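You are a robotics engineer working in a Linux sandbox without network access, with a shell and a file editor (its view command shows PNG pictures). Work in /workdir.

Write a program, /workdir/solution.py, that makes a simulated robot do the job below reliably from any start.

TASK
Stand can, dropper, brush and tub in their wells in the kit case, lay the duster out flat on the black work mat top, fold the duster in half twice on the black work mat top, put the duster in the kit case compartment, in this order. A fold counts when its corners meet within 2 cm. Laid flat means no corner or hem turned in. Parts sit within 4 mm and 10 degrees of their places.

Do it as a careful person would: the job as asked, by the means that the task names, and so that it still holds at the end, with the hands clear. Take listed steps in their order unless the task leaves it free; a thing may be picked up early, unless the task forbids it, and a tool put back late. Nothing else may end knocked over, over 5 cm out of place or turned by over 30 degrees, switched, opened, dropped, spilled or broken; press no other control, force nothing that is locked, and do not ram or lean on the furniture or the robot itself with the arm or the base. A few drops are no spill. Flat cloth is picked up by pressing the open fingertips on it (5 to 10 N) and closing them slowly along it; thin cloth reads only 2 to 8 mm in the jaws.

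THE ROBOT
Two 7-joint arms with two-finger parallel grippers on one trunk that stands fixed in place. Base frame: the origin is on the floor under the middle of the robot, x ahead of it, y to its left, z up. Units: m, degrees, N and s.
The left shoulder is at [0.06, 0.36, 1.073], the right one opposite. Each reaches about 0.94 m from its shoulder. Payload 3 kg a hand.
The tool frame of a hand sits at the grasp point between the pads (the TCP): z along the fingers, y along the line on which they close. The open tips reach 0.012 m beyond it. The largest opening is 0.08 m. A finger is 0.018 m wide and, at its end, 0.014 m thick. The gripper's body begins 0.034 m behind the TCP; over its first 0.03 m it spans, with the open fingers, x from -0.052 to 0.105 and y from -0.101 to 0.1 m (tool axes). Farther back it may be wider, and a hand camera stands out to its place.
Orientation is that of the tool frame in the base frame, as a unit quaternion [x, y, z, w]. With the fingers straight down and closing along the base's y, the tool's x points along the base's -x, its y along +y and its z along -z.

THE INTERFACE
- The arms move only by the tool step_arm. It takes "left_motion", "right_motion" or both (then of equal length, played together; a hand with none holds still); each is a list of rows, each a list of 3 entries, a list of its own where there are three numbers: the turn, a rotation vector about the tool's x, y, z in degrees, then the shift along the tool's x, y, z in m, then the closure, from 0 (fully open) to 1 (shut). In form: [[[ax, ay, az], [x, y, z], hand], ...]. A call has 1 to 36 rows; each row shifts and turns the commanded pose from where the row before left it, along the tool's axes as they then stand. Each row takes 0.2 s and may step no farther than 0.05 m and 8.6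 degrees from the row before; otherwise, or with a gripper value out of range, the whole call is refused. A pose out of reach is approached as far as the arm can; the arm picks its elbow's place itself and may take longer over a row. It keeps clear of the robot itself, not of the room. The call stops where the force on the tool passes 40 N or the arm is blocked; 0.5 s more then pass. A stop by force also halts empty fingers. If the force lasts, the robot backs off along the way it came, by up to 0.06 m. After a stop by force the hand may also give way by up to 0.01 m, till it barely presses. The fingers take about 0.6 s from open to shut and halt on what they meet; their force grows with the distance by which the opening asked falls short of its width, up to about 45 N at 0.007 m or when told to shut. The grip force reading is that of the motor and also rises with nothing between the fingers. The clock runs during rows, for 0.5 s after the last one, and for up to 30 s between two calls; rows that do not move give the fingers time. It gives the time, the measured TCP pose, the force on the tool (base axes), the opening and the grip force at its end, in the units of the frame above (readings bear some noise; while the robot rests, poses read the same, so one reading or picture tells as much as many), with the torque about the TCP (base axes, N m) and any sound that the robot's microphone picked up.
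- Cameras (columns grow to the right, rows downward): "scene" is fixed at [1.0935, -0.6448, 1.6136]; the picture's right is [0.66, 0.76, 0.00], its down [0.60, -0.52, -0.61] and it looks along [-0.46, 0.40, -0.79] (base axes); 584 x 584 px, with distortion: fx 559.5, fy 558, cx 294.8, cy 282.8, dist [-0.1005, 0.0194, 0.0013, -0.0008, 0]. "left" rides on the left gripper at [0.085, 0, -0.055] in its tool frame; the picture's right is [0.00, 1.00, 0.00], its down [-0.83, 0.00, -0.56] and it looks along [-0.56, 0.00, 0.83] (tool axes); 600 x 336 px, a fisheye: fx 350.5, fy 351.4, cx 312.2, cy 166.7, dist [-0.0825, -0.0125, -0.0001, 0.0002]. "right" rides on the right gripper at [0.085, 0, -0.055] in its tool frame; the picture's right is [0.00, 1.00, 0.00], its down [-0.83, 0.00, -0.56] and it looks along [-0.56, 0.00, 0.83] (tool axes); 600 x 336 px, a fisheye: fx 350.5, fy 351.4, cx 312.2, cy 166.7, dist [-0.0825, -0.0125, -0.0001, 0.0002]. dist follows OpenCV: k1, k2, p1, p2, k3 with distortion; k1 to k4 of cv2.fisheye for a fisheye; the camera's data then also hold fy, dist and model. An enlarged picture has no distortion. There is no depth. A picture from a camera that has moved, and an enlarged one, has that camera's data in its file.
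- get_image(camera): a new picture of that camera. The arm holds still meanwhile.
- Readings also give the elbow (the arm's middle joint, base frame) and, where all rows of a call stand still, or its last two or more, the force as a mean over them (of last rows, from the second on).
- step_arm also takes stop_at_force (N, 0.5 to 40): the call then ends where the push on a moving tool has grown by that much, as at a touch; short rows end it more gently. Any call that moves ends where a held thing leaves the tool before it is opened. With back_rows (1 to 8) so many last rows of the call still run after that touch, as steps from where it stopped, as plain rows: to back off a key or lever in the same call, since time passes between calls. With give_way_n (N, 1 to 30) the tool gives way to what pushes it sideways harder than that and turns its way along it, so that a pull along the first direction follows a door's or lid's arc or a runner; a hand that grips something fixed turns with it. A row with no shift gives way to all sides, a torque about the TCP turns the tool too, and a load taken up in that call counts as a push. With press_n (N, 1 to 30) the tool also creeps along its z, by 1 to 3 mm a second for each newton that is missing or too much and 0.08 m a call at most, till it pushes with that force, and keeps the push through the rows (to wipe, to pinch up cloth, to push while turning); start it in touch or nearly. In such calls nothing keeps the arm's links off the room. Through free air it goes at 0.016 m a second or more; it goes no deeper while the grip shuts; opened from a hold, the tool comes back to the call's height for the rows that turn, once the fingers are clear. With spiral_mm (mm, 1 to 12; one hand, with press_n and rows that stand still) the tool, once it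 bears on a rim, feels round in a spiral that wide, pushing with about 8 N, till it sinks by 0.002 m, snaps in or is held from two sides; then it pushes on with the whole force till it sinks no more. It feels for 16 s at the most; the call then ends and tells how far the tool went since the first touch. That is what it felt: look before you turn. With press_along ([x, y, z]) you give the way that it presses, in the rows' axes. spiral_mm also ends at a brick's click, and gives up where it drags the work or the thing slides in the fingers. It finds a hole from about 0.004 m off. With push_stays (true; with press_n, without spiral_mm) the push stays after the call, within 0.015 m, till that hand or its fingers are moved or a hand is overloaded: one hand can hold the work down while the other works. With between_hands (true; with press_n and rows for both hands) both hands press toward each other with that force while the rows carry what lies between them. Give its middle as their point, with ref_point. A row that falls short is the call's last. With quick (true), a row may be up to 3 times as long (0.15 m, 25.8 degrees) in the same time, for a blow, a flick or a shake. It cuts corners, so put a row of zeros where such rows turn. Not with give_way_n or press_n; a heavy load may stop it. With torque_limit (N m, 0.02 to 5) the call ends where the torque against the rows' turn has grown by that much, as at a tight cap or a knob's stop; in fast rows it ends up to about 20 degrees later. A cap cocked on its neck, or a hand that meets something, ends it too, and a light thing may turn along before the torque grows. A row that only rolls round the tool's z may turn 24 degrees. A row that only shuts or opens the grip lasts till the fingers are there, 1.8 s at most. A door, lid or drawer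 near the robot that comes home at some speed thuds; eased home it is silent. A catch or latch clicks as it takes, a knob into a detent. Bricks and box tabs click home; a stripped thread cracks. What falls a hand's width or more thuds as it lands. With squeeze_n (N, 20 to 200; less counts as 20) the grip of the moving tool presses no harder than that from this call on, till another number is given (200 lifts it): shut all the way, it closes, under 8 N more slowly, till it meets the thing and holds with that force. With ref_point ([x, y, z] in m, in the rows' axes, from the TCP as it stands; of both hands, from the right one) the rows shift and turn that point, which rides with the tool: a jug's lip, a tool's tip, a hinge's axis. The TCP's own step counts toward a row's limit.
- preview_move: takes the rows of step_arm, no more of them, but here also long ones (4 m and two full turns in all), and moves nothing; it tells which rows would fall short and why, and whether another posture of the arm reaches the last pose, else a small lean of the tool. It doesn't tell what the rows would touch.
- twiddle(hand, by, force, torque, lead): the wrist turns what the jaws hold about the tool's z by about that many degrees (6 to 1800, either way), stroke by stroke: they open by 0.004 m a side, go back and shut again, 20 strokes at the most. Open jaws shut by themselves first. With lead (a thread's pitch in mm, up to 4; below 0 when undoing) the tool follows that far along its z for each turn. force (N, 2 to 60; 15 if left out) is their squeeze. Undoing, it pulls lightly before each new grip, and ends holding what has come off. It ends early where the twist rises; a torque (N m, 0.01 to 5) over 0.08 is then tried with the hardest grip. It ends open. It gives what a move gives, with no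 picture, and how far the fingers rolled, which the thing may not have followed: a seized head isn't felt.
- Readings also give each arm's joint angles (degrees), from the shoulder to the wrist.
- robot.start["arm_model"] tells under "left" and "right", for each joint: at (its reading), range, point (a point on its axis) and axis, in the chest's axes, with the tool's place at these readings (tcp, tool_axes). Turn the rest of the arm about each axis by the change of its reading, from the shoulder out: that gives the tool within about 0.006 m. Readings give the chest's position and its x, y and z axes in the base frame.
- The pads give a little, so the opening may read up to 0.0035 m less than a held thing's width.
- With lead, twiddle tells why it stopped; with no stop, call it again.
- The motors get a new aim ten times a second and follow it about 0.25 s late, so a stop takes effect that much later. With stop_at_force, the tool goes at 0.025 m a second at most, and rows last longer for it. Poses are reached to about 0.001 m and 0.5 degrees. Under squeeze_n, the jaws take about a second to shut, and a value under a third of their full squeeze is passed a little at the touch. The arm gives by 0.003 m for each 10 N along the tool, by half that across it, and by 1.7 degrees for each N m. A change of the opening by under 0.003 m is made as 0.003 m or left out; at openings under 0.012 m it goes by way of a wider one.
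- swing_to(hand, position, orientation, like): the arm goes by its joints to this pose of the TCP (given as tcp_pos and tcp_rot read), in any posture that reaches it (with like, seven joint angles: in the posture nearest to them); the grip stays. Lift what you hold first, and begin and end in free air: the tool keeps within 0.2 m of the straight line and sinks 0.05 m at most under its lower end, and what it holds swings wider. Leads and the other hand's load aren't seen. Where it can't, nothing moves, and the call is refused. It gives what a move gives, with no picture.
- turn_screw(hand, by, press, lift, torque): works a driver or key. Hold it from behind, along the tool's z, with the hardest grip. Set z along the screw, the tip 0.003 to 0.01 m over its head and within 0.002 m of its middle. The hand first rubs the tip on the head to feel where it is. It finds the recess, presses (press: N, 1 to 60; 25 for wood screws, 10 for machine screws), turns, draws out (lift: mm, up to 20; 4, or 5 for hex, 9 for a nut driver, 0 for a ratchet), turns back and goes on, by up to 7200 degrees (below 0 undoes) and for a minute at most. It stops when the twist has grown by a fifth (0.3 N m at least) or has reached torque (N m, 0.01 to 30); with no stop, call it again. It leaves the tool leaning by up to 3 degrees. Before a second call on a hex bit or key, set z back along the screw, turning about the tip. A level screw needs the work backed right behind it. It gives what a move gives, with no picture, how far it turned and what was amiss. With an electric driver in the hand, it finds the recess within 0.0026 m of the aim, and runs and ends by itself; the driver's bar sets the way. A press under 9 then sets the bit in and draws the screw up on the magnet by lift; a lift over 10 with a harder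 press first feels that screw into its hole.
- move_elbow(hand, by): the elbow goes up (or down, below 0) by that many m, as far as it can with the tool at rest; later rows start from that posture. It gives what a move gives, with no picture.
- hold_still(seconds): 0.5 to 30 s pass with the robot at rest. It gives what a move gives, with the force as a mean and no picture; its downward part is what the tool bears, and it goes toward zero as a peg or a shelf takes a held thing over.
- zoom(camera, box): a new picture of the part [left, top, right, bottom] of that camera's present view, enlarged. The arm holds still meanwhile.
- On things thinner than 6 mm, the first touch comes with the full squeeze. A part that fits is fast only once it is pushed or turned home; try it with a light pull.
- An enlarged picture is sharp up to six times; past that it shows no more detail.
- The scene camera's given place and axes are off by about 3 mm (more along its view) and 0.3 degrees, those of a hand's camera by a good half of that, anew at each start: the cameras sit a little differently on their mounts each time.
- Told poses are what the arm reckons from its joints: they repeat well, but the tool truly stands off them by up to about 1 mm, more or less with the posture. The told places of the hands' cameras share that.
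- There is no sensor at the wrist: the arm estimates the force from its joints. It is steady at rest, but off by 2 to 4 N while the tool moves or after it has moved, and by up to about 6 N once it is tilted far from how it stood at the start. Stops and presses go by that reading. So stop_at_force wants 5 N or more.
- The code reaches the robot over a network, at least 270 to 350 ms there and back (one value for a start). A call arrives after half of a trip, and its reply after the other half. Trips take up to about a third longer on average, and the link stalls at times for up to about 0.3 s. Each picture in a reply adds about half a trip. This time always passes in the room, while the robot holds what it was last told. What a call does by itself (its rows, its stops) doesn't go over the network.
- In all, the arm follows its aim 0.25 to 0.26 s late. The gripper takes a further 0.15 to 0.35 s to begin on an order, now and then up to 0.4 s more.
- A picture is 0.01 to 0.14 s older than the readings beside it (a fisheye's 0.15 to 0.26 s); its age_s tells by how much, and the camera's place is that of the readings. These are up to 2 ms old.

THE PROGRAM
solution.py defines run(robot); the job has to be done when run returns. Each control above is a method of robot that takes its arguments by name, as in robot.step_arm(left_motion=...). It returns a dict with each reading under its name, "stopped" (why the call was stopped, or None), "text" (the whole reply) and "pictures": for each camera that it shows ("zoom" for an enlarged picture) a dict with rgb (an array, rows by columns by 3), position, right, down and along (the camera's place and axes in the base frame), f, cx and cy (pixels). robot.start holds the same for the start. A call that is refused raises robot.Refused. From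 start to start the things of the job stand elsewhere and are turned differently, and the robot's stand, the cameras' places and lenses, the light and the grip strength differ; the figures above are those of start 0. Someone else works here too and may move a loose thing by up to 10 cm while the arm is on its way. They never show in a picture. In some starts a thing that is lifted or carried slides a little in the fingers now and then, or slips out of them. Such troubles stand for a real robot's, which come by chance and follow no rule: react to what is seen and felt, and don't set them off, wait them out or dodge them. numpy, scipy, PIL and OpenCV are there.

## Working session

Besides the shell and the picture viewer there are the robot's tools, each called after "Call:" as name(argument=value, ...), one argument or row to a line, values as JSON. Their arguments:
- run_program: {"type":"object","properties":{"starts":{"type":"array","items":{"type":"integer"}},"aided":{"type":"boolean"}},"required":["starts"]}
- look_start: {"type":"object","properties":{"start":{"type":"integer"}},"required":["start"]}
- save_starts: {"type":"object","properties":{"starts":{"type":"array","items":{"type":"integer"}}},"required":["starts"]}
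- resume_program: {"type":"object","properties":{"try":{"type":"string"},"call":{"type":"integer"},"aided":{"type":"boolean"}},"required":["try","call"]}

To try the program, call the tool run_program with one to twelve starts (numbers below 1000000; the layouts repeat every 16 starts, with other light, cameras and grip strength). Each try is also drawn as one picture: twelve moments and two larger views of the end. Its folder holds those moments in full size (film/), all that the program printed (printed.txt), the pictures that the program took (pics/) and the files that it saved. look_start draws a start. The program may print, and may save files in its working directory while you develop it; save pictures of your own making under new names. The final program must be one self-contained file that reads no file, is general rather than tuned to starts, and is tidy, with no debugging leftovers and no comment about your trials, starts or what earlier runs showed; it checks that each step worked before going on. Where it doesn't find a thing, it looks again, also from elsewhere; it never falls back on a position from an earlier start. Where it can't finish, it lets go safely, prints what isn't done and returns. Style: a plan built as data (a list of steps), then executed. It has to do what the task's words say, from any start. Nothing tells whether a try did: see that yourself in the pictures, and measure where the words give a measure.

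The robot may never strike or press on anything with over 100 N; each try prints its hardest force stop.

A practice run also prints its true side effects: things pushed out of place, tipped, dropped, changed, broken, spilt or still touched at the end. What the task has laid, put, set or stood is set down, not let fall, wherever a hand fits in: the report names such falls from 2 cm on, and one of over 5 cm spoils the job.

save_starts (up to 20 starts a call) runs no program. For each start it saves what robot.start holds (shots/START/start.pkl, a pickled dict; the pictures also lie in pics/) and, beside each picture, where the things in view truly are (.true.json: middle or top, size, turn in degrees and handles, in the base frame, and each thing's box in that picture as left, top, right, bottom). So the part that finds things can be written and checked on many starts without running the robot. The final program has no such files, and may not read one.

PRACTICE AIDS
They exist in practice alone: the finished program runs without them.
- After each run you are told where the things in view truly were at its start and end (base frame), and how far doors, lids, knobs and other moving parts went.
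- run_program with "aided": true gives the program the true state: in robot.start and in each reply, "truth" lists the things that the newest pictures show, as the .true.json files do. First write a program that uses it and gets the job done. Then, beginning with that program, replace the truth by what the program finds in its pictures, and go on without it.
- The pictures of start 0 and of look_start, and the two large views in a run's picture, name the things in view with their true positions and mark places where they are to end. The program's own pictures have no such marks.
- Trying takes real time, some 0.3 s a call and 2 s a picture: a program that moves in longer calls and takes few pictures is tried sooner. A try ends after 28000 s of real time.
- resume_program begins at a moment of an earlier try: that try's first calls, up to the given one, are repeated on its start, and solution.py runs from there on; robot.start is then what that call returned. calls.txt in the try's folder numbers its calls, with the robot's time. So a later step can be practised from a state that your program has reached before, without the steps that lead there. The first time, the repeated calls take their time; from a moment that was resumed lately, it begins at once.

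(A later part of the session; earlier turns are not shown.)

```bash
cd /workdir; cat src/40_parts.py
```

```text
# ---------------------------------------------------------------- the bench

TRAVEL_Z = 0.93         # an empty hand passes over everything on the bench at this height
PARKED = {"left": Pose(np.array([0.45, 0.48, 1.05]), -45.0, opening=FULL_OPENING),
          "right": Pose(np.array([0.50, -0.45, 1.02]), 0.0, opening=FULL_OPENING)}


class Bench:
    """The robot at its bench, and where the case and the mat are."""

    def __init__(self, robot):
        self.arms = Arms(robot)
        self.eyes = Eyes(robot, self.arms)
        self.case = self.mat = None

    def has_bearings(self):
        return self.eyes.mount["right"] is not None

    def way_to(self, hand, pose):
        """The way of an empty hand to a pose, over everything."""
        return [end.raised_to(TRAVEL_Z) for end in (self.arms.pose[hand], pose) if end.at[2] < TRAVEL_Z] + [pose]

    def travel(self, hand, pose):
        self.arms.move({hand: self.way_to(hand, pose)}, step=0.048)

    def look_at(self, target, distance, yaw, radius):
        """An enlarged picture of a place from the right hand, which leans forward as far as the arm needs."""
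        poses = [looking_at(target, distance, yaw, (tilt, 0)) for tilt in (0, 10, 20, 30)]
        self.travel("right", next((pose for pose in poses if reach_left("right", pose) > 0.005), poses[-1]))
        return self.eyes.zoom("right", target, radius)

    def overviews(self):
        """Pictures of the whole bench, from one place after another."""
        for hand in SHOULDERS:
            self.travel(hand, PARKED[hand].shifted([-0.05, 0, 0]))
        yield self.eyes.look("scene")
        for y in (-0.5, -0.15):
            self.travel("right", looking_at([0.75, y, TABLE_Z], 0.5, 0))
            yield self.eyes.look("right")

    def seat_camera(self, case):
        """Look at the wells from four sides, which places the case and the right hand's camera; tells whether it did."""
        views = []
        for yaw, tilt, distance in ((90, 20, 0.28), (0, 0, 0.30), (0, 15, 0.22), (-90, 20, 0.26)):
            middle = case.to_base(0, 0, CASE_BLOCK_Z)
            self.travel("right", looking_at(middle, distance, yaw, (tilt, 0)))
            views.append(self.eyes.zoom("right", middle, 0.11 if views else 0.13))
            if len(views) == 1 and not (case := find_case(views[0])):
                return False
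        case, mount, on_rim = fit_wells(views, case)
        if on_rim > 0.6:
            self.case, self.eyes.mount["right"] = case, mount
        return self.has_bearings()

    def get_bearings(self):
        """Find the mat and the case: roughly from afar, then closely."""
        for view in self.overviews():
            case, self.mat = find_case(view), self.mat or find_mat(view)
            if case and self.mat and self.seat_camera(case):
                self.mat = find_mat(self.look_at(self.mat.to_base(0, 0, MAT_Z), 0.52, 0, 0.24)) or self.mat
                return
        raise Trouble("the mat or the case is not to be seen")

    def look_at_case(self):
        """Find the case anew from above."""
        for distance, radius in ((0.45, 0.2), (0.6, 0.3)):
            view = self.look_at(self.case.to_base(*np.mean(CASE_OUTLINE, 0), CASE_RIM_Z), distance, 0, radius)
            case = follow_case(view, self.case)
            if case:
                self.case = case
                return
        raise Trouble("the case is not to be seen")

    def clear_hands(self):
        """Open the hands where they are, and take them away from the bench."""
        arms = self.arms
        for hand, parked in PARKED.items():
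            arms.play({hand: [arms.pose[hand].opened(min(arms.width(hand) + 0.01, FULL_OPENING))]})
            arms.play({hand: self.way_to(hand, parked)}, step=0.048)

    def ground(self, around, reach):
        """Points of whatever a thing may rest on near a place."""
        points = grid(np.subtract(around[:2], reach), np.add(around[:2], reach), 0.0015, TABLE_Z).reshape(-1, 3)
        points[np.abs(self.mat.from_base(points)).max(1) < MAT_SIDE / 2, 2] = MAT_Z
        for box, z in ((CASE_OUTLINE, CASE_FLOOR_Z), (CASE_BLOCK, CASE_BLOCK_Z)):
            points[within(self.case.from_base(points), box), 2] = z
        return points


# ---------------------------------------------------------------- standing the parts in their wells

LOOK_Z = 0.862          # no point of a hand is lower than this while it looks at a part
WELL_DEPTH = CASE_BLOCK_Z - CASE_FLOOR_Z
LOOKOUTS = ((-0.05, 0.16, -90, 12), (-0.05, 0.16, 90, 12), (-0.05, 0.0, 0, 10), (-0.05, 0.42, 0, 10),
            (0.15, 0.1, 0, 25), (-0.05, -0.2, 0, 10))       # x and y in the case's frame, the hand's yaw and tilt
REST = (-0.02, -0.04)                                       # where on the mat a fallen part is stood up again
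SIDINGS = ((0.05, 0.10), (0.09, -0.02), (-0.13, -0.10))     # where on the mat a part that is in the way may wait
TILTS = (0, 10, 20, 25, 30, 38)                             # of the fingers against a standing part
TAPS = [radius * heading(a) for radius, step in ((0, 360), (0.0015, 60), (0.003, 40)) for a in range(0, 360, step)]


def grip_point(foot, axis, height):
    """Where the jaws take a part: at a height above its foot, but with the fingertips clear of the table."""
    point = foot + axis * height
    return np.r_[point[:2], max(point[2], MAT_Z + 0.017)]


def grips(foot, axis, height, tilt, opening):
    """The poses that hold a part, the fingers tilted that much against its axis; below zero, with the camera on top."""
    upright = range(-100, 131, 10) if tilt >= 0 else range(140, 201, 10)
    for azimuth in upright if stands(axis) else [a for a in bearing(axis) + [0, 360] if -150 < a < 215]:
        pose = Pose(grip_point(foot, axis, height), azimuth, tilt * heading(azimuth)[:2], opening)
        yield pose if stands(axis) else pose.tipped(UP, axis)


def backed_off(pose):
    """The pose drawn back along the fingers till the whole hand is above the tallest part."""
    lowest = clearance(pose, np.zeros((0, 3))) + MAT_Z
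    return pose.shifted(pose.pointing * max(LOOK_Z - lowest, 0.045) / pose.pointing[2])


def rate_grip(pose, obstacles):
    """How good a grip pose is: room around the hand on its way in counts most."""
    if pose.pointing[2] > -0.5 or min(reach_left("right", end) for end in (pose, backed_off(pose))) < 0:
        return -1.0
    room = min(clearance(pose.toward(backed_off(pose), share), obstacles) for share in (0, 0.3, 0.6))
    return min(room, 0.012) + 0.1 * min(reach_left("right", pose), 0.02) - 0.00001 * abs(pose.yaw - 15)


class Parts:
    """Finds the parts and stands them in their wells with the right hand."""

    def __init__(self, bench):
        self.bench, self.arms, self.eyes = bench, bench.arms, bench.eyes
        self.spots = {}         # foot and axis of each part
        self.seated = []
        self.unsure = set()     # parts that may have fallen over
        self.in_hand = None
        self.hold = None        # foot and axis, in the tool frame, of the part in the hand

    def well(self, part):
        return self.bench.case.to_base(0, part.well_y, CASE_FLOOR_Z)

    def is_seated(self, part):
        return part in self.seated

    def loose(self):
        return [part for part in PARTS if part not in self.seated]

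    def obstacles(self, but):
        spots = {**self.spots, **{part: (self.well(part), UP) for part in self.seated}}
        return np.concatenate([case_skin(self.bench.case)]
                              + [part_skin(part, *spot) for part, spot in spots.items() if part is not but])

    def note(self, view, parts, around, reach):
        """Note those of the parts that a picture shows near a place, and return them."""
        ground, found = self.bench.ground(around, reach), []
        for part in parts:
            known = self.spots.get(part)
            spot = (find_fallen_part if known is None and part in self.unsure else find_part)([view], part, ground)
            if spot:
                found.append(part)
                if known is None or np.linalg.norm(spot[0] - known[0]) > 0.008:
                    self.spots[part] = spot
        return found

    def survey(self, wanted):
        """Look from several sides till all loose parts are found, and farther off till the wanted one is."""
        self.spots = {}
        for k, (x, y, yaw, tilt) in enumerate(LOOKOUTS):
            middle = self.bench.case.to_base(x, y, TABLE_Z + 0.03)
            self.bench.travel("right", looking_at(middle, 0.42, yaw, tilt * heading(yaw)[:2]))
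            for side in (-0.11, 0.11):
                missing = [part for part in self.loose() if part not in self.spots]
                if not missing or k > 2 and wanted not in missing:
                    return
                self.note(self.eyes.zoom("right", middle + side * heading(yaw + 90), 0.19), missing, middle, 0.35)
            if len(self.spots) == len(self.loose()):
                return
        if wanted not in self.spots:
            self.unsure.add(wanted)
            raise Trouble(f"the {wanted.name} is not to be seen")

    def goals(self, part):
        """Where to take a part, and by which heights and tilts: to its well; else to the mat, upright or lying handily."""
        rest, top = self.bench.mat.to_base(*REST, MAT_Z), [part.grip_height]
        return [((self.well(part), UP), product(top, TILTS)), ((rest, UP), product(top, TILTS + (-35, -50, -58))),
                ((rest + part.radius * UP, heading(130)), product(top + [0.04, 0.02], (90, 75, 60, 105, 120)))]

    def plan_grip(self, part, goals):
        """The pose that takes a part, the one that puts it down with that grip, and its foot and axis there; or None."""
        obstacles = self.obstacles(part)
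        for goal, holds in goals:
            options = []
            for height, tilt in holds:
                picks, places = (sorted(((rate_grip(pose, obstacles), pose) for pose in
                                         grips(*spot, height, tilt, part.grip_width + slack)), key=lambda rated: -rated[0])[:3]
                                 for spot, slack in ((self.spots[part], 0.018), (goal, 0.008)))
                options += [(min(a, b) + 0.2 * (a + b) - 0.00004 * min(abs(tilt), abs(tilt - 90)), pick, place)
                            for a, pick in picks for b, place in places if a > 0.001 and b > 0.002]
            for _, pick, place in sorted(options, key=lambda option: -option[0])[:12]:
                way = [*self.bench.way_to("right", backed_off(pick)), pick, pick.shifted(0.07 * UP),
                       place.shifted(0.07 * UP), place, backed_off(place)]
                if self.arms.can_follow("right", way):
                    return pick, place.opened(0), goal
        return None

    def roll_clear(self, part):
        """Roll a lying part, under the shut fingertips, to the side where it has more room; tells whether there is any."""
        obstacles = self.obstacles(part)
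        foot, axis = self.spots[part]
        middle, across = foot + axis * part.height * 0.35, unit(np.cross(UP, axis))
        side = max((across, -across), key=lambda way: cKDTree(obstacles).query(middle + 0.035 * way)[0])

        def rating(pose):
            return min(rate_grip(pose.shifted(way * side), obstacles) for way in (0, 0.036))

        over = middle + (part.radius + 0.012) * UP - 0.008 * side
        pose = max((Pose(over, yaw, (tilt, 0)) for yaw in range(-130, 200, 10) for tilt in (0, 20, 35)), key=rating)
        if rating(pose) < 0.003:
            return False
        del self.spots[part]
        self.bench.travel("right", backed_off(pose))
        self.arms.move({"right": [pose.shifted(0.008 * UP)]}, step=0.005, stop_at_force=7)
        self.arms.play({"right": [pose.shifted(-0.004 * UP)]}, step=0.002, stop_at_force=5)
        self.arms.play({"right": [self.arms.pose["right"].shifted(0.036 * side)]}, step=0.003, press_n=5,
                       press_along=pose.turn.inv().apply(-UP).tolist())
        return True

    def look_closely(self, part):
        """Measure a part that may have fallen from two sides; from a third where it is hidden."""
        foot, axis = self.spots[part]
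        middle, views = foot + axis * part.height / 2, []
        space = np.reshape([grid(middle[:2] - 0.07, middle[:2] + 0.07, 0.003, z)
                            for z in np.arange(TABLE_Z, CASE_RIM_Z + 0.004, 0.004)], (-1, 3))
        for yaw in (-70, 70, 0):
            views.append(self.bench.look_at(middle, 0.3, yaw, 0.1))
            for earlier in views[:-1]:
                spot = find_fallen_part([earlier, views[-1]], part, space, (90, *range(-30, 70, 15)))
                if spot:
                    self.spots[part] = spot
                    return
        if not stands(axis):        # a standing part is measured again from before its grip
            del self.spots[part]

    def look_from_grip(self, part, pick):
        """Measure a standing part from before its grip; returns the grip, or None if things are not as planned."""
        self.bench.travel("right", backed_off(pick))
        before = dict(self.spots)
        if part in self.note(self.eyes.look("right"), [other for other in before if stands(before[other][1])], pick.at, 0.16):
            foot, axis = self.spots[part]
            view = self.eyes.zoom("right", foot + axis * part.height / 2, 0.65 * part.height)
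            for shift, lean in ((0.01, 0.01), (0.003, 0.05)):
                foot, axis, quality = fit_part([view], part, foot, axis, (shift, shift, 0.0005), lean)
            if quality > 0.5:
                self.spots[part] = (foot, axis)
                pick = replace(pick, at=grip_point(foot, axis, part.grip_height))
                undisturbed = all(self.spots[other] is spot for other, spot in before.items() if other is not part)
                roomy = undisturbed or rate_grip(pick, self.obstacles(part)) > 0.004
                return pick if roomy and np.linalg.norm(foot - before[part][0]) < 0.012 else None
            self.unsure.add(part)
        del self.spots[part]
        return None

    def line_up(self, part, goals):
        """Find a part and bring the hand before it; returns what `plan_grip` does."""
        for _ in range(6):
            if part not in self.spots:
                self.survey(part)
            if part in self.unsure:
                self.look_closely(part)
            if part not in self.spots:
                continue
            plan, standing = self.plan_grip(part, goals(part)), stands(self.spots[part][1])
            if plan is None:
                if standing or not self.roll_clear(part):
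                    return None
            elif not standing:
                self.bench.travel("right", backed_off(plan[0]))
                return plan
            elif pick := self.look_from_grip(part, plan[0]):
                return pick, *plan[1:]
        raise Trouble(f"the {part.name} cannot be made out")

    def held(self, pose, hold):
        """Foot and axis, in the base frame, of a part that a hand at a pose holds."""
        return pose.at + pose.turn.apply(hold[0]), pose.turn.apply(hold[1])

    def measure_held(self, part, hold, slips=(0,)):
        """The held part's foot and axis in the tool frame, from an earlier measure and likely slips; None if unseen."""
        pose = self.arms.pose["right"]
        foot, axis = self.held(pose, hold)
        view = self.eyes.zoom("right", foot + axis * part.grip_height * 0.45, 0.6 * part.grip_height + 0.015)
        fits = [fit_part([view], part, foot - axis * slip, axis, (0.004, 0.004, 0.006), 0.1, (0, part.grip_height - 0.012))
                for slip in slips]
        foot, axis, quality = max(fits, key=lambda fit: fit[2] + 0.04 * (fit is fits[0]))
        return pose.turn.inv().apply([foot - pose.at, axis]) if quality > 0.5 else None

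    def take(self, part, pick):
        """Grip a part. Returns by how much the camera misjudges its foot and axis in the jaws."""
        arms = self.arms
        foot, axis = self.spots.pop(part)
        self.unsure.add(part)
        arms.move({"right": [pick.toward(backed_off(pick), 0.75)]}, step=0.02)
        arms.move({"right": [pick]}, step=0.005, stop_at_force=7)
        arms.move({"right": [pick.opened(0)]})
        if abs(arms.width("right") - part.grip_width) > 0.007:
            raise Trouble(f"the {part.name} is not in the jaws")
        pose = arms.pose["right"]
        self.in_hand, self.hold = part, pose.turn.inv().apply([foot - pose.at, axis])
        self.hold[0, 1] = -self.hold[1, 1] * part.grip_height       # the jaws centre it
        seen = self.measure_held(part, self.hold)
        return np.zeros((2, 3)) if seen is None else seen - self.hold

    def carry(self, part, goal):
        """Carry the part in the hand to a pose, no higher than needed: straight, or round the wells."""
        start, obstacles = self.arms.pose["right"], self.obstacles(part)
        nearest, aside = cKDTree(obstacles), -0.07 * heading(self.bench.case.yaw)

        def clear(way):
            poses = [a.toward(b, share) for a, b in zip(way, way[1:]) for share in np.linspace(0, 1, 13)]
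            skin = np.concatenate([part_skin(part, *self.held(pose, self.hold)) for pose in poses])
            return skin[:, 2].min() > MAT_Z + 0.012 and nearest.query(skin)[0].min() > 0.014 and all(
                clearance(pose, obstacles) > 0.012 for pose in poses)

        ways = ([pose.raised_to(z) for pose in (start, *via, goal)]
                for z in np.arange(max(start.at[2], goal.at[2]), 1.0, 0.01)
                for via in ([], [goal.shifted(aside)], [start.shifted(aside), goal.shifted(aside)]))
        way = next(filter(clear, ways), [start.raised_to(1.0), goal.raised_to(1.0)])
        self.arms.move({"right": [*way, goal]}, step=0.03)

    def seat(self, foot, axis):
        """The pose, turned as little as may be, that brings the held part to a foot and an axis."""
        pose = self.arms.pose["right"]
        pose = pose.tipped(pose.turn.apply(self.hold[1]), axis)
        return replace(pose, at=foot - pose.turn.apply(self.hold[0]))

    def refit_case(self, view):
        """Follow a small shift of the case by the rims of its empty wells; tells whether they were found."""
        known = self.bench.case
        for shift, enough in [(np.zeros(3), 0.3)] + [(0.009 * heading(a), 0.55) for a in range(0, 360, 60)]:
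            case, _, on_rim = fit_wells([view], replace(known, origin=known.origin + shift[:2]), self.loose(),
                                        self.eyes.mount["right"])
            if on_rim > enough and abs(case.yaw - known.yaw) < 4:
                self.bench.case = case
                return True
        return False

    def tap_into_well(self, seat):
        """Let the held part down to its seat; where it meets the rim, try again a little to the side."""
        arms = self.arms
        arms.move({"right": [seat.shifted((WELL_DEPTH + 0.02) * UP)]}, step=0.02)
        for offset in TAPS:
            aim, now = seat.shifted(offset), arms.pose["right"]
            over = aim.shifted((WELL_DEPTH + 0.006) * UP)
            arms.move({"right": [now.raised_to(max(over.at[2], now.at[2])), over]}, step=0.02)
            if not arms.play({"right": [aim.shifted((WELL_DEPTH - 0.009) * UP)]}, step=0.002, stop_at_force=7):
                arms.play({"right": [aim.shifted(-0.006 * UP)]}, step=0.003, stop_at_force=7)
            if arms.pose["right"].at[2] < seat.at[2] + 0.009:
                return True
        arms.move({"right": [seat.shifted((WELL_DEPTH + 0.035) * UP)]})
        return False

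    def lower_into_well(self, part, misjudged):
        """Line the held part up with its well by sight, and let it down till it stands on the well's floor."""
        seen = self.measure_held(part, self.hold + misjudged, (0, 0.005, 0.01, -0.005))
        if seen is not None and (np.linalg.norm(seen - misjudged - self.hold, axis=1) > (0.003, 0.04)).any():
            self.hold = seen - misjudged        # it has slid in the jaws
        view = self.eyes.look("right")
        in_sight = view.shows([self.well(other) + WELL_DEPTH * UP for other in self.loose() if other is not part] or
                              [self.well(part) + WELL_DEPTH * UP], border=25).mean()
        if not self.refit_case(view) and in_sight > 0.6:
            raise Trouble("the wells are not where they were")
        if not self.tap_into_well(self.seat(self.well(part), UP)):
            raise Trouble(f"the {part.name} does not go into its well")

    def set_down(self, part, place, goal):
        """Carry the held part to the mat and lower it there."""
        self.carry(part, place.shifted(0.02 * UP))
        self.arms.play({"right": [self.seat(*goal).shifted(rise * UP) for rise in (0.015, -0.008)]},
                       step=0.002, stop_at_force=6)
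        self.let_go()
        self.spots[part] = goal

    def let_go(self):
        self.in_hand = None
        opened = self.arms.pose["right"].opened(self.arms.width("right") + 0.01)
        self.arms.move({"right": [opened]})
        self.arms.play({"right": [backed_off(opened)]}, step=0.015)

    def check_wells(self):
        """Look at the row of wells and note which parts sit in theirs."""
        middle = self.bench.case.to_base(0, 0, CASE_BLOCK_Z + 0.03)
        self.bench.travel("right", looking_at(middle, 0.27, self.bench.case.yaw, (15, 0)))
        view = self.eyes.zoom("right", middle, 0.12)
        empty = [part for part in PARTS if not fills_well(view, part, self.well(part))]
        self.seated = [part for part in PARTS if part not in empty]
        if empty:
            self.refit_case(view)
        self.seated = [part for part in self.seated if sits_at(view, part, self.well(part))]

    def make_room(self, part):
        """Take the loose part that is nearest to a hemmed-in one away to the mat."""
        def room(point, but):
            return min((np.linalg.norm(foot - point) for other, (foot, _) in self.spots.items() if other is not but), default=1)

        def sidings(other):
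            place = max((self.bench.mat.to_base(*xy, MAT_Z) for xy in SIDINGS), key=partial(room, but=other))
            return [((place, UP), product([other.grip_height], TILTS)),
                    ((place + other.radius * UP, heading(130)), product([0.04], (90, 75, 105)))]

        here = grip_point(*self.spots[part], part.grip_height)
        gaps = {other: np.linalg.norm((foot - here)[:2]) for other, (foot, _) in self.spots.items() if other is not part}
        for other in sorted((other for other in gaps if gaps[other] < 0.16), key=gaps.get):
            if plan := self.line_up(other, sidings):
                self.take(other, plan[0])
                self.set_down(other, *plan[1:])
                return
        self.spots = {}
        raise Trouble(f"there is no room to take the {part.name}")

    def stand(self, part):
        """Take a part and stand it in its well, by way of the mat where no grip suits both ends."""
        for _ in range(7):
            plan = self.line_up(part, self.goals)
            if plan is None:
                self.make_room(part)
                continue
            pick, place, goal = plan
            misjudged = self.take(part, pick)
            if np.allclose(goal[0], self.well(part)):
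                self.carry(part, place.shifted(0.06 * UP))
                self.lower_into_well(part, misjudged)
                self.let_go()
                self.check_wells()
                return
            self.set_down(part, place, goal)

    def recover(self):
        """After a mishap: set down what the hand still holds, and find the case again."""
        self.arms.read(self.arms.robot.hold_still(seconds=1.0))
        part, pose = self.in_hand, self.arms.pose["right"]
        if part and self.arms.width("right") > 0.005:
            axis, rest = self.held(pose, self.hold)[1], self.bench.mat.to_base(*REST, MAT_Z)
            goal = (rest, UP) if axis[2] > 0.5 else (rest + part.radius * UP, unit(axis * [1, 1, 0]))
            self.set_down(part, self.seat(*goal), goal)
        else:
            self.spots, self.unsure = {}, set(PARTS)
            self.let_go()
        self.bench.look_at_case()
        self.check_wells()
```

```bash
cd /workdir; cat dev/x_all.py dev/devtools.py dev/t.sh dev/x_s5.py dev/build.sh; cat src/25_outline.py
```

```text
import json
def rec(**k): log('REC', json.dumps(k, default=lambda v: np.round(v, 5).tolist()))
def mm(v): return str((np.array(v)*1000).round().astype(int).tolist()).replace(' ', '')
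def maxd(C): return round(max(np.linalg.norm(p-q) for p in C for q in C)*1000)
def by_place(C): return [int(np.argmax(C[:, :2] @ d)) for d in ((-1,1), (-1,-1), (1,-1), (1,1))]
STATE = dict(order=[0,1,2,3], notes=[], stage='')
def own():
    t = TRUTH.get('duster'); return None if t is None else np.array(t['own_corners'])[STATE['order']]
_judge = Duster.judge
def judge(self, aim, around=None):
    _judge(self, aim, around); o = self.outline; C = own()
    log('   JUDGE', aim, self.stage, round(o.share, 3), round(o.bluntest_corner()), TRUTH.get('duster'))
    if C is None: return
    if aim == FLAT: STATE['order'] = by_place(np.array(TRUTH['duster']['own_corners']))
    rec(stage=STATE['stage'], tag='done', aim=aim, got=self.stage, C=own(), Q=o.corners(), n=self.arms.robot.n)
    F = np.array([-heading(FOLD_HEADING), heading(FOLD_HEADING-90)]).T
    if aim == STRIP: STATE['notes'].append(f"f1 {mm((C[3]-C[0])@F)}{mm((C[2]-C[1])@F)}")
    if aim == SQUARE: STATE['notes'].append(f"f2 {maxd(C)} {mm((C-C.mean(0))@F)}")
    if aim == STOWED: STATE['notes'].append(f"end {maxd(C)}")
Duster.judge = judge
_lift = Hands.lift
def lift(self, *rises):
    if STATE['stage'].startswith('fold') and PROBE and len(rises) > 1:
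        _lift(self, rises[0]); rises = rises[1:]
        for c in SHOULDERS: self.arms.robot.get_image(camera=c)
        rec(stage=STATE['stage'], tag='lift', C=own(), **{h: self.arms.pose[h].at for h in SHOULDERS}, w=[self.arms.width(h) for h in SHOULDERS], n=self.arms.robot.n)
    _lift(self, *rises)
Hands.lift = lift
_pinch = Hands.pinch
def pinch(self, nips, *a, **k):
    try: _pinch(self, nips, *a, **k)
    finally:
        if STATE['stage'] in ('fold the duster again', 'put the duster in the compartment'): STATE['notes'].append('w' + '/'.join(f"{self.arms.width(h)*1e3:.1f}" for h in nips))
Hands.pinch = pinch
_bulges = Duster.bulges
def bulges(self, hand, toward):
    r = _bulges(self, hand, toward); C = own()
    if r: STATE['notes'].append(f"bulge {hand} {maxd(C) if C is not None else ''}")
    return r
Duster.bulges = bulges
_plan = plan
def plan(bench):
    def wrap(step):
        def act():
            STATE['stage'] = step.name; log('=====', step.name, 'call', bench.arms.robot.n)
            try: step.act()
            except Exception as e:
                log('TROUBLE', traceback.format_exc() if not isinstance(e, Trouble) else e)
                raise Trouble(str(e).replace('; the commanded pose is now the measured one', '')[-70:]) if isinstance(e, Trouble) else e
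        def recover():
            log('===== recover', step.name, 'call', bench.arms.robot.n); step.recover()
        return replace(step, act=act, recover=recover)
    return [wrap(s) for s in _plan(bench)]
_run = run
PROBE = False
def run(robot):
    try: _run(Spy(robot))
    except Exception as e:
        log(traceback.format_exc()); print('CRASH', repr(e)[:200])
    print(*STATE['notes'])


# ======== dev only
import time, traceback, pickle
_LOG = open('log.txt', 'w')
np.set_printoptions(precision=4, suppress=True, linewidth=200)
def log(*a):
    print(*[round(x, 4) if isinstance(x, float) else x for x in a], file=_LOG, flush=True)
TRUTH = {}
_NAMES = {'can': 'spray can', 'dropper': 'oil dropper', 'brush': 'dusting brush', 'tub': 'swab tub'}
class Spy:
    def __init__(s, robot):
        s._r = robot; s.start = dict(robot.start); s.Refused = robot.Refused; s.n = 0; s.t0 = time.time()
        if not s.start.get('pictures') or len(s.start['pictures']) < 3:
            s.start['pictures'] = {}
            for c in ('scene', 'left', 'right'):
                r = robot.get_image(camera=c); s._t(r); s.start['pictures'][c] = r['pictures'][c]
        s._t(robot.start)
    def _t(s, r):
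        for t in r.get('truth', []) or []: TRUTH[t['name']] = t
    def __getattr__(s, name):
        f = getattr(s._r, name)
        def g(**kw):
            r = f(**kw); s.n += 1; s._t(r)
            o = ','.join(f"{k[0]}{len(v)}" if k.endswith('motion') else f'{k}={v}' for k, v in kw.items())
            if name == 'step_arm':
                log(f"#{s.n} t={r['clock']} real={time.time()-s.t0:.0f}", o, 'STOP ' + str(r['stopped']).replace('the force on the tool changed by as much as was asked; the commanded pose now lies on the row\'s line, as far along as the tool got', 'touch').replace('stopped in ', '') if r['stopped'] else '', r.get('sound', ''),
                    *[f"| {h[0]} {r[h+'_tcp_pos']} F{r[h+'_wrist_force']} w{r[h+'_width']} g{r[h+'_gripper_force']} J{[round(j) for j in r[h+'_joint angles']]}".replace(', ', ',') for h in ('left', 'right') if h + '_motion' in kw])
                extra = {k: v for k, v in r.items() if k not in s._r.start and k not in ('truth', 'pictures', 'arm_model') and 'joints allow' not in k and 'stopped in' not in k and 'mean force' not in k}
                if extra: log('    extra', extra)
            else:
                log(f"#{s.n}", name, o, *[v for k, v in r.items() if 'fall short' in k])
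            return r
        return g
def _wrap(name, show):
    f = globals()[name]
    def g(*a, **k):
        r = f(*a, **k)
        try: log('   ', name, *show(r, *a, **k))
        except Exception as e: log('   ', name, 'logfail', e)
        return r
    globals()[name] = g
def _vs(part, foot, axis):
    t = TRUTH.get(_NAMES[part.name])
    return '' if t is None else f"err {((foot + axis * part.height / 2 - t['centre']) * 1e3).round(1)} tilt {t.get('tilt')}"
_wrap('fit_part', lambda r, v, p, *a, **k: (p.name, r[0], np.degrees(r[1][:2]).round(1), round(r[2], 2), _vs(p, r[0], r[1])))
_wrap('find_fallen_part', lambda r, v, p, *a, **k: (p.name, len(v), *((*r, _vs(p, *r)) if r else ())))
_wrap('fills_well', lambda r, v, p, *a, **k: (p.name, r))
_wrap('sits_at', lambda r, v, p, *a, **k: (p.name, r))
_wrap('follow_case', lambda r, *a, **k: (r,))
_wrap('fit_wells', lambda r, *a, **k: (r[0].origin, round(r[0].yaw, 2), round(r[2], 2)))
_wrap('find_case', lambda r, *a, **k: (r,))
_wrap('find_mat', lambda r, *a, **k: (r,))
_fw = fit_wells
def fit_wells(*a, **k):
    r = _fw(*a, **k)
    if len(a[0]) > 1: log('mount', list(map(float, r[1].round(6))))
    return r
#!/bin/bash
cd /workdir; bash dev/res.sh "070_start1 070_start11 070_start15 082_start208 082_start212 082_start213 082_start216 082_start217 082_start218" dev/$1.py "V = $2"
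def stow5(self, depth=0.032, clear=0.004, lean=3, pics=False, force=7, stations=None, rel=0.022, first=(0.02, 0.775), trace=False, ease=False):
    case, rim, middle, H, A = self.bench.case, self.outline.rim, self.outline.middle, self.hands, self.arms
    corners = self.outline.corners(FOLD_HEADING - 90)
    out, along = heading(bearing(corners[0] - corners[1]) + 90), heading(case.yaw - 90)
    edge = middle + out * ((rim - middle) @ out)[np.abs(np.cross(rim - middle, out)[:, 2]) < 0.012].max()
    x, wall = np.mean(CASE_COMPARTMENT, 0)[0] + 0.004, CASE_OUTLINE[1][1]
    gap = depth + clear; C0 = own()
    def show(o, tag=''):
        self.eyes.zoom('scene', A.pose['right'].at - 0.04 * o, 0.11); C = own()[::-1]; d = C - C[2]
        print(tag, f"w{A.width('right')*1e3:.1f}/g{A.reply['right_gripper_force']:.0f}/z{A.pose['right'].at[2]*1e3:.1f}", mm(d @ -o), mm(d @ np.cross(UP, o)), '|', end=' ')
        if pics: self.eyes.zoom('right', A.pose['right'].at - 0.008 * UP, 0.04)
    H.pinch({"right": nip("right", edge + (clear - gap / 2) * out, bearing(out), -30, gap, -lean * out[:2], TOUCH_Z + 0.002)}, {"right": out})
    show(out); print('pushed', mm((own() - C0)[::-1] @ -out))
    turn = (bearing(along) - bearing(out) + 180) % 360 - 180
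    sh = depth - 0.019
    stations = stations or ((0.11, 0.785, 0), (0.07, 0.815, -8), (0.035, 0.835, -12), (-0.02, 0.835, -12), (-0.08, 0.815, -8), (-0.125 + sh, 0.785, 0), (-0.158 + sh, 0.765, 8))
    way = [H.placed(H.middle() + first[0] * out, first[1])] + [H.placed(case.to_base(x, wall + y, 0), z, turn, (l + lean - 8) * along) for y, z, l in stations]
    if trace:
        H.carry(way[:4], step=0.011); show(along); H.carry(way[4:], step=0.011); show(along)
    else: H.carry(way, step=0.011)
    H.release(along, opening=rel + 0.008, sweep=0.008)
    self.judge(STOWED, case.to_base(x, 0, MAT_Z))
def run(robot):
    b, D = resumed(robot, SQUARE); a = local(D)
    stow5(D, **V); print(a, local(D), D.stage, round(D.outline.share, 3))
#!/bin/bash
# build.sh experiment.py
cd /workdir; cat src/[0-8]*.py dev/devtools.py "$@" > solution.py; python3 -m py_compile solution.py && rm -rf __pycache__


# ---------------------------------------------------------------- the duster

DUSTER_SIDE = 0.268
CLOTH_Z = 0.745


class Outline:
    """The duster seen from above: its rim, counter-clockwise, in steps of a millimetre."""

    def __init__(self, rim):
        self.rim = rim
        flat = rim[:, :2].astype(np.float32)
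        moments = cv2.moments(flat)
        self.middle = np.array([moments["m10"] / moments["m00"], moments["m01"] / moments["m00"], CLOTH_Z])
        self.share = moments["m00"] / DUSTER_SIDE ** 2        # of the whole duster's area
        self.hull = np.sort(cv2.convexHull(flat, returnPoints=False).ravel())

    def corner_indices(self):
        """The four points of the rim that span the largest quadrilateral."""
        x, y = self.rim[self.hull, :2].T
        spans = ((x[None, :, None] - x[:, None, None]) * (y - y[:, None, None])
                 - (y[None, :, None] - y[:, None, None]) * (x - x[:, None, None]))
        a, c = np.unravel_index(np.ptp(spans, axis=2).argmax(), spans.shape[:2])
        return np.sort(self.hull[[a, c, spans[a, c].argmin(), spans[a, c].argmax()]])

    def corners(self, forward=0.0):
        """Near left, near right, far right and far left, for one who faces along a heading."""
        corners = self.rim[self.corner_indices()]
        ways = np.array([heading(forward + a) for a in (135, 225, 315, 45)])
        return max((np.roll(corners, k, 0) for k in range(4)), key=lambda turned: (turned * ways).sum())

    def beside(self, point, millimetres):
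        """The point of the rim that far on from another."""
        return self.rim[(np.linalg.norm(self.rim - point, axis=1).argmin() + millimetres) % len(self.rim)]

    def bluntest_corner(self):
        """The largest of the corners' angles."""
        arms = [[unit(self.beside(corner, k) - corner) for k in (-22, 22)] for corner in self.corners()]
        return np.degrees(np.arccos(min(a @ b for a, b in arms)))

    def has_sides(self, short, long):
        """Whether two sides lie within one range of lengths and two within another."""
        corners = self.corners()
        sides = np.sort(np.linalg.norm(corners - np.roll(corners, 1, 0), axis=1))
        return all(low < side < high for side, (low, high) in zip(sides, (short, short, long, long)))


def find_duster(view, around, reach, step=0.001):
    """The outline of the largest yellow patch near a place, or None."""
    plane = grid(around[:2] - reach, around[:2] + reach, step, CLOTH_Z)
    mask = (view.sample(plane, colour_map(view, "yellow")) > 0.5).astype(np.uint8)
    mask = cv2.morphologyEx(mask, cv2.MORPH_CLOSE, np.ones((3, 3), np.uint8))
    patch = max(cv2.findContours(mask, cv2.RETR_EXTERNAL, cv2.CHAIN_APPROX_NONE)[0], key=cv2.contourArea, default=None)
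    if patch is None or cv2.contourArea(patch) * step ** 2 < 0.08 * DUSTER_SIDE ** 2:
        return None
    rim = ndimage.gaussian_filter1d(plane[patch[:, 0, 1], patch[:, 0, 0]], 1.0, axis=0, mode="wrap")
    along = np.cumsum(np.linalg.norm(rim - np.roll(rim, 1, 0), axis=1))
    return Outline(np.stack([np.interp(np.arange(0, along[-1], 0.001), along, v, period=along[-1]) for v in rim.T], -1))
```

```bash
cd /workdir; ls runs | tail -14; for s in 208 215; do awk '/^=====/{print prev, $0} /real=/{match($0,/t=[0-9.]+ real=[0-9]+/); prev=substr($0,RSTART,RLENGTH)} END{print prev}' runs/086_start$s/log.txt; done; nproc; python3 dev/t_f7.py '08[2-6]_*' | head -60; cat dev/t_f7.py
```

```text
084_start1
085_start15
086_start208
086_start209
086_start211
086_start212
086_start213
086_start215
086_start216
086_start217
086_start218
086_start219
086_start220
086_start223
 ===== find the mat and the case call 0
t=25.5 real=31 ===== stand the can in its well call 13
t=61.1 real=82 ===== stand the dropper in its well call 35
t=96.0 real=126 ===== stand the brush in its well call 54
t=126.6 real=160 ===== stand the tub in its well call 73
t=158.9 real=200 ===== open the duster out on the mat call 92
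t=201.1 real=280 ===== lay the duster flat call 107
t=254.0 real=374 ===== fold the duster once call 125
t=287.8 real=433 ===== fold the duster again call 137
t=324.1 real=508 ===== put the duster in the compartment call 151
t=365.3 real=572
 ===== find the mat and the case call 0
t=25.2 real=32 ===== stand the can in its well call 13
t=61.5 real=88 ===== stand the dropper in its well call 35
t=98.8 real=134 ===== stand the brush in its well call 54
t=129.1 real=169 ===== stand the tub in its well call 73
t=161.6 real=211 ===== open the duster out on the mat call 92
t=215.9 real=322 ===== lay the duster flat call 108
t=265.6 real=412 ===== fold the duster once call 125
t=294.2 real=462 ===== fold the duster again call 137
t=348.2 real=581 ===== put the duster in the compartment call 154
t=394.8 real=667
2
start208 before t  133 -137 -135  133 a   18   10   12   23 | lift t   93  -96  -94   94 a   21   14   17   25 | 0036 g27.1 0042 g27.0 z583/573 ['f2 12']
start209 before t  131 -138 -134  133 a   17    9   15   20 | lift t  100 -103  -94   96 a   14    4   15   19 | 0391 g0.1 0403 g0.1 z  z  z []
start211 before t  131 -138 -135  133 a   15    6    9   20 | lift t   88  -96  -92   90 a   16   12   14   23 | 0066 g4.9 0035 g43.6 z588/574 0062 g1.9 z589 0038 g14.9 z639 ['f2 28']
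start212 before t  135 -136 -136  131 a   21   10   12    3 | lift t   93  -89  -87   83 a   28   20   24   11 | 0031 g24.2 0078 g3.7 z582/576 0051 g6.2 z591 0039 g33.6 z595 ['f2 26']
start215 before t  134 -134 -133  136 a   14    7    9   22 | lift t   92  -91  -90   94 a   14   10   14   20 | 0086 g8.4 0045 g34.6 z586/582 0067 g17.6 z609 0038 g34.4 z631 ['f2 14']
start216 before t  131 -139 -136  133 a   13    7    9   20 | lift t   90  -89  -87   93 a   15   14   17   20 | 0036 g30.6 0072 g5.5 z59/579 0043 g37.0 z592 ['f2 19']
start217 before t  131 -137 -135  135 a   17    8   10   22 | lift t   93  -90  -89   96 a   18   17   19   22 | 0034 g42.4 0071 g5.0 z587/573 0044 g42.1 z586 ['f2 14']
start218 before t  132 -137 -136  134 a   15    9   11   23 | lift t   94  -95  -93   97 a   17   11   13   21 | 0035 g36.8 0046 g32.0 z585/577 ['f2 14']
start219 before t  134 -135 -134  134 a   14    7    9   23 | lift t   94  -93  -92   94 a   15   12   15   24 | 0035 g29.1 0041 g29.1 z584/578 ['f2 18']
start223 before t  130 -140 -136  133 a   20    5   11   24 | lift t  101 -102  -94   98 a   11    5   13   19 | 0033 g33.5 0042 g8.2 z584/579 0033 g44.2 z582 ['f2 36']
"""fold 2: corner movement at the lift, relative to the strip"""
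import sys,json,numpy as np,glob,re
f=lambda X:' '.join(f"{v:4.0f}" for v in X)
for run in sys.argv[1:]:
  for d in sorted(glob.glob(f'/workdir/runs/{run}')):
    L=open(d+'/log.txt').read().splitlines(); R=[json.loads(l[4:]) for l in L if l.startswith('REC')]
    s=[r for r in R if r.get('aim')==3 and r['got']==3]; l=[r for r in R if r['tag']=='lift' and 'again' in r['stage']]
    if not (s and l): continue
    C=np.array(s[0]['C']); D=np.array(l[0]['C']); a=np.array(l[0]['right'])-l[0]['left']; a[2]=0; a/=np.linalg.norm(a); t=np.array([-a[1],a[0],0])
    r=np.array(l[0]['right'])
    i=next(k for k,x in enumerate(L) if '===== fold the duster again' in x); P=[x for x in L[i:i+12] if x.startswith('#')]
    W=[' '.join(re.findall(r'w0\.0\d+ g[\d.]+',x)).replace('w0.','') + ' z'+'/'.join(re.findall(r'\[[-\d.]+,[-\d.]+,0\.7(\d+)\] F',x)) for x in P[2:6] if 'get_image' not in x and '0.79' not in x]
    print(d.split('/')[-1][4:], 'before t', f((C-r)@t*1e3), 'a', f((C-r)@a*1e3), '| lift t', f((D-r)@t*1e3), 'a', f((D-r)@a*1e3), '|', *W[:3], re.findall(r'f2 \d+', open(d+'/printed.txt').read()))
```

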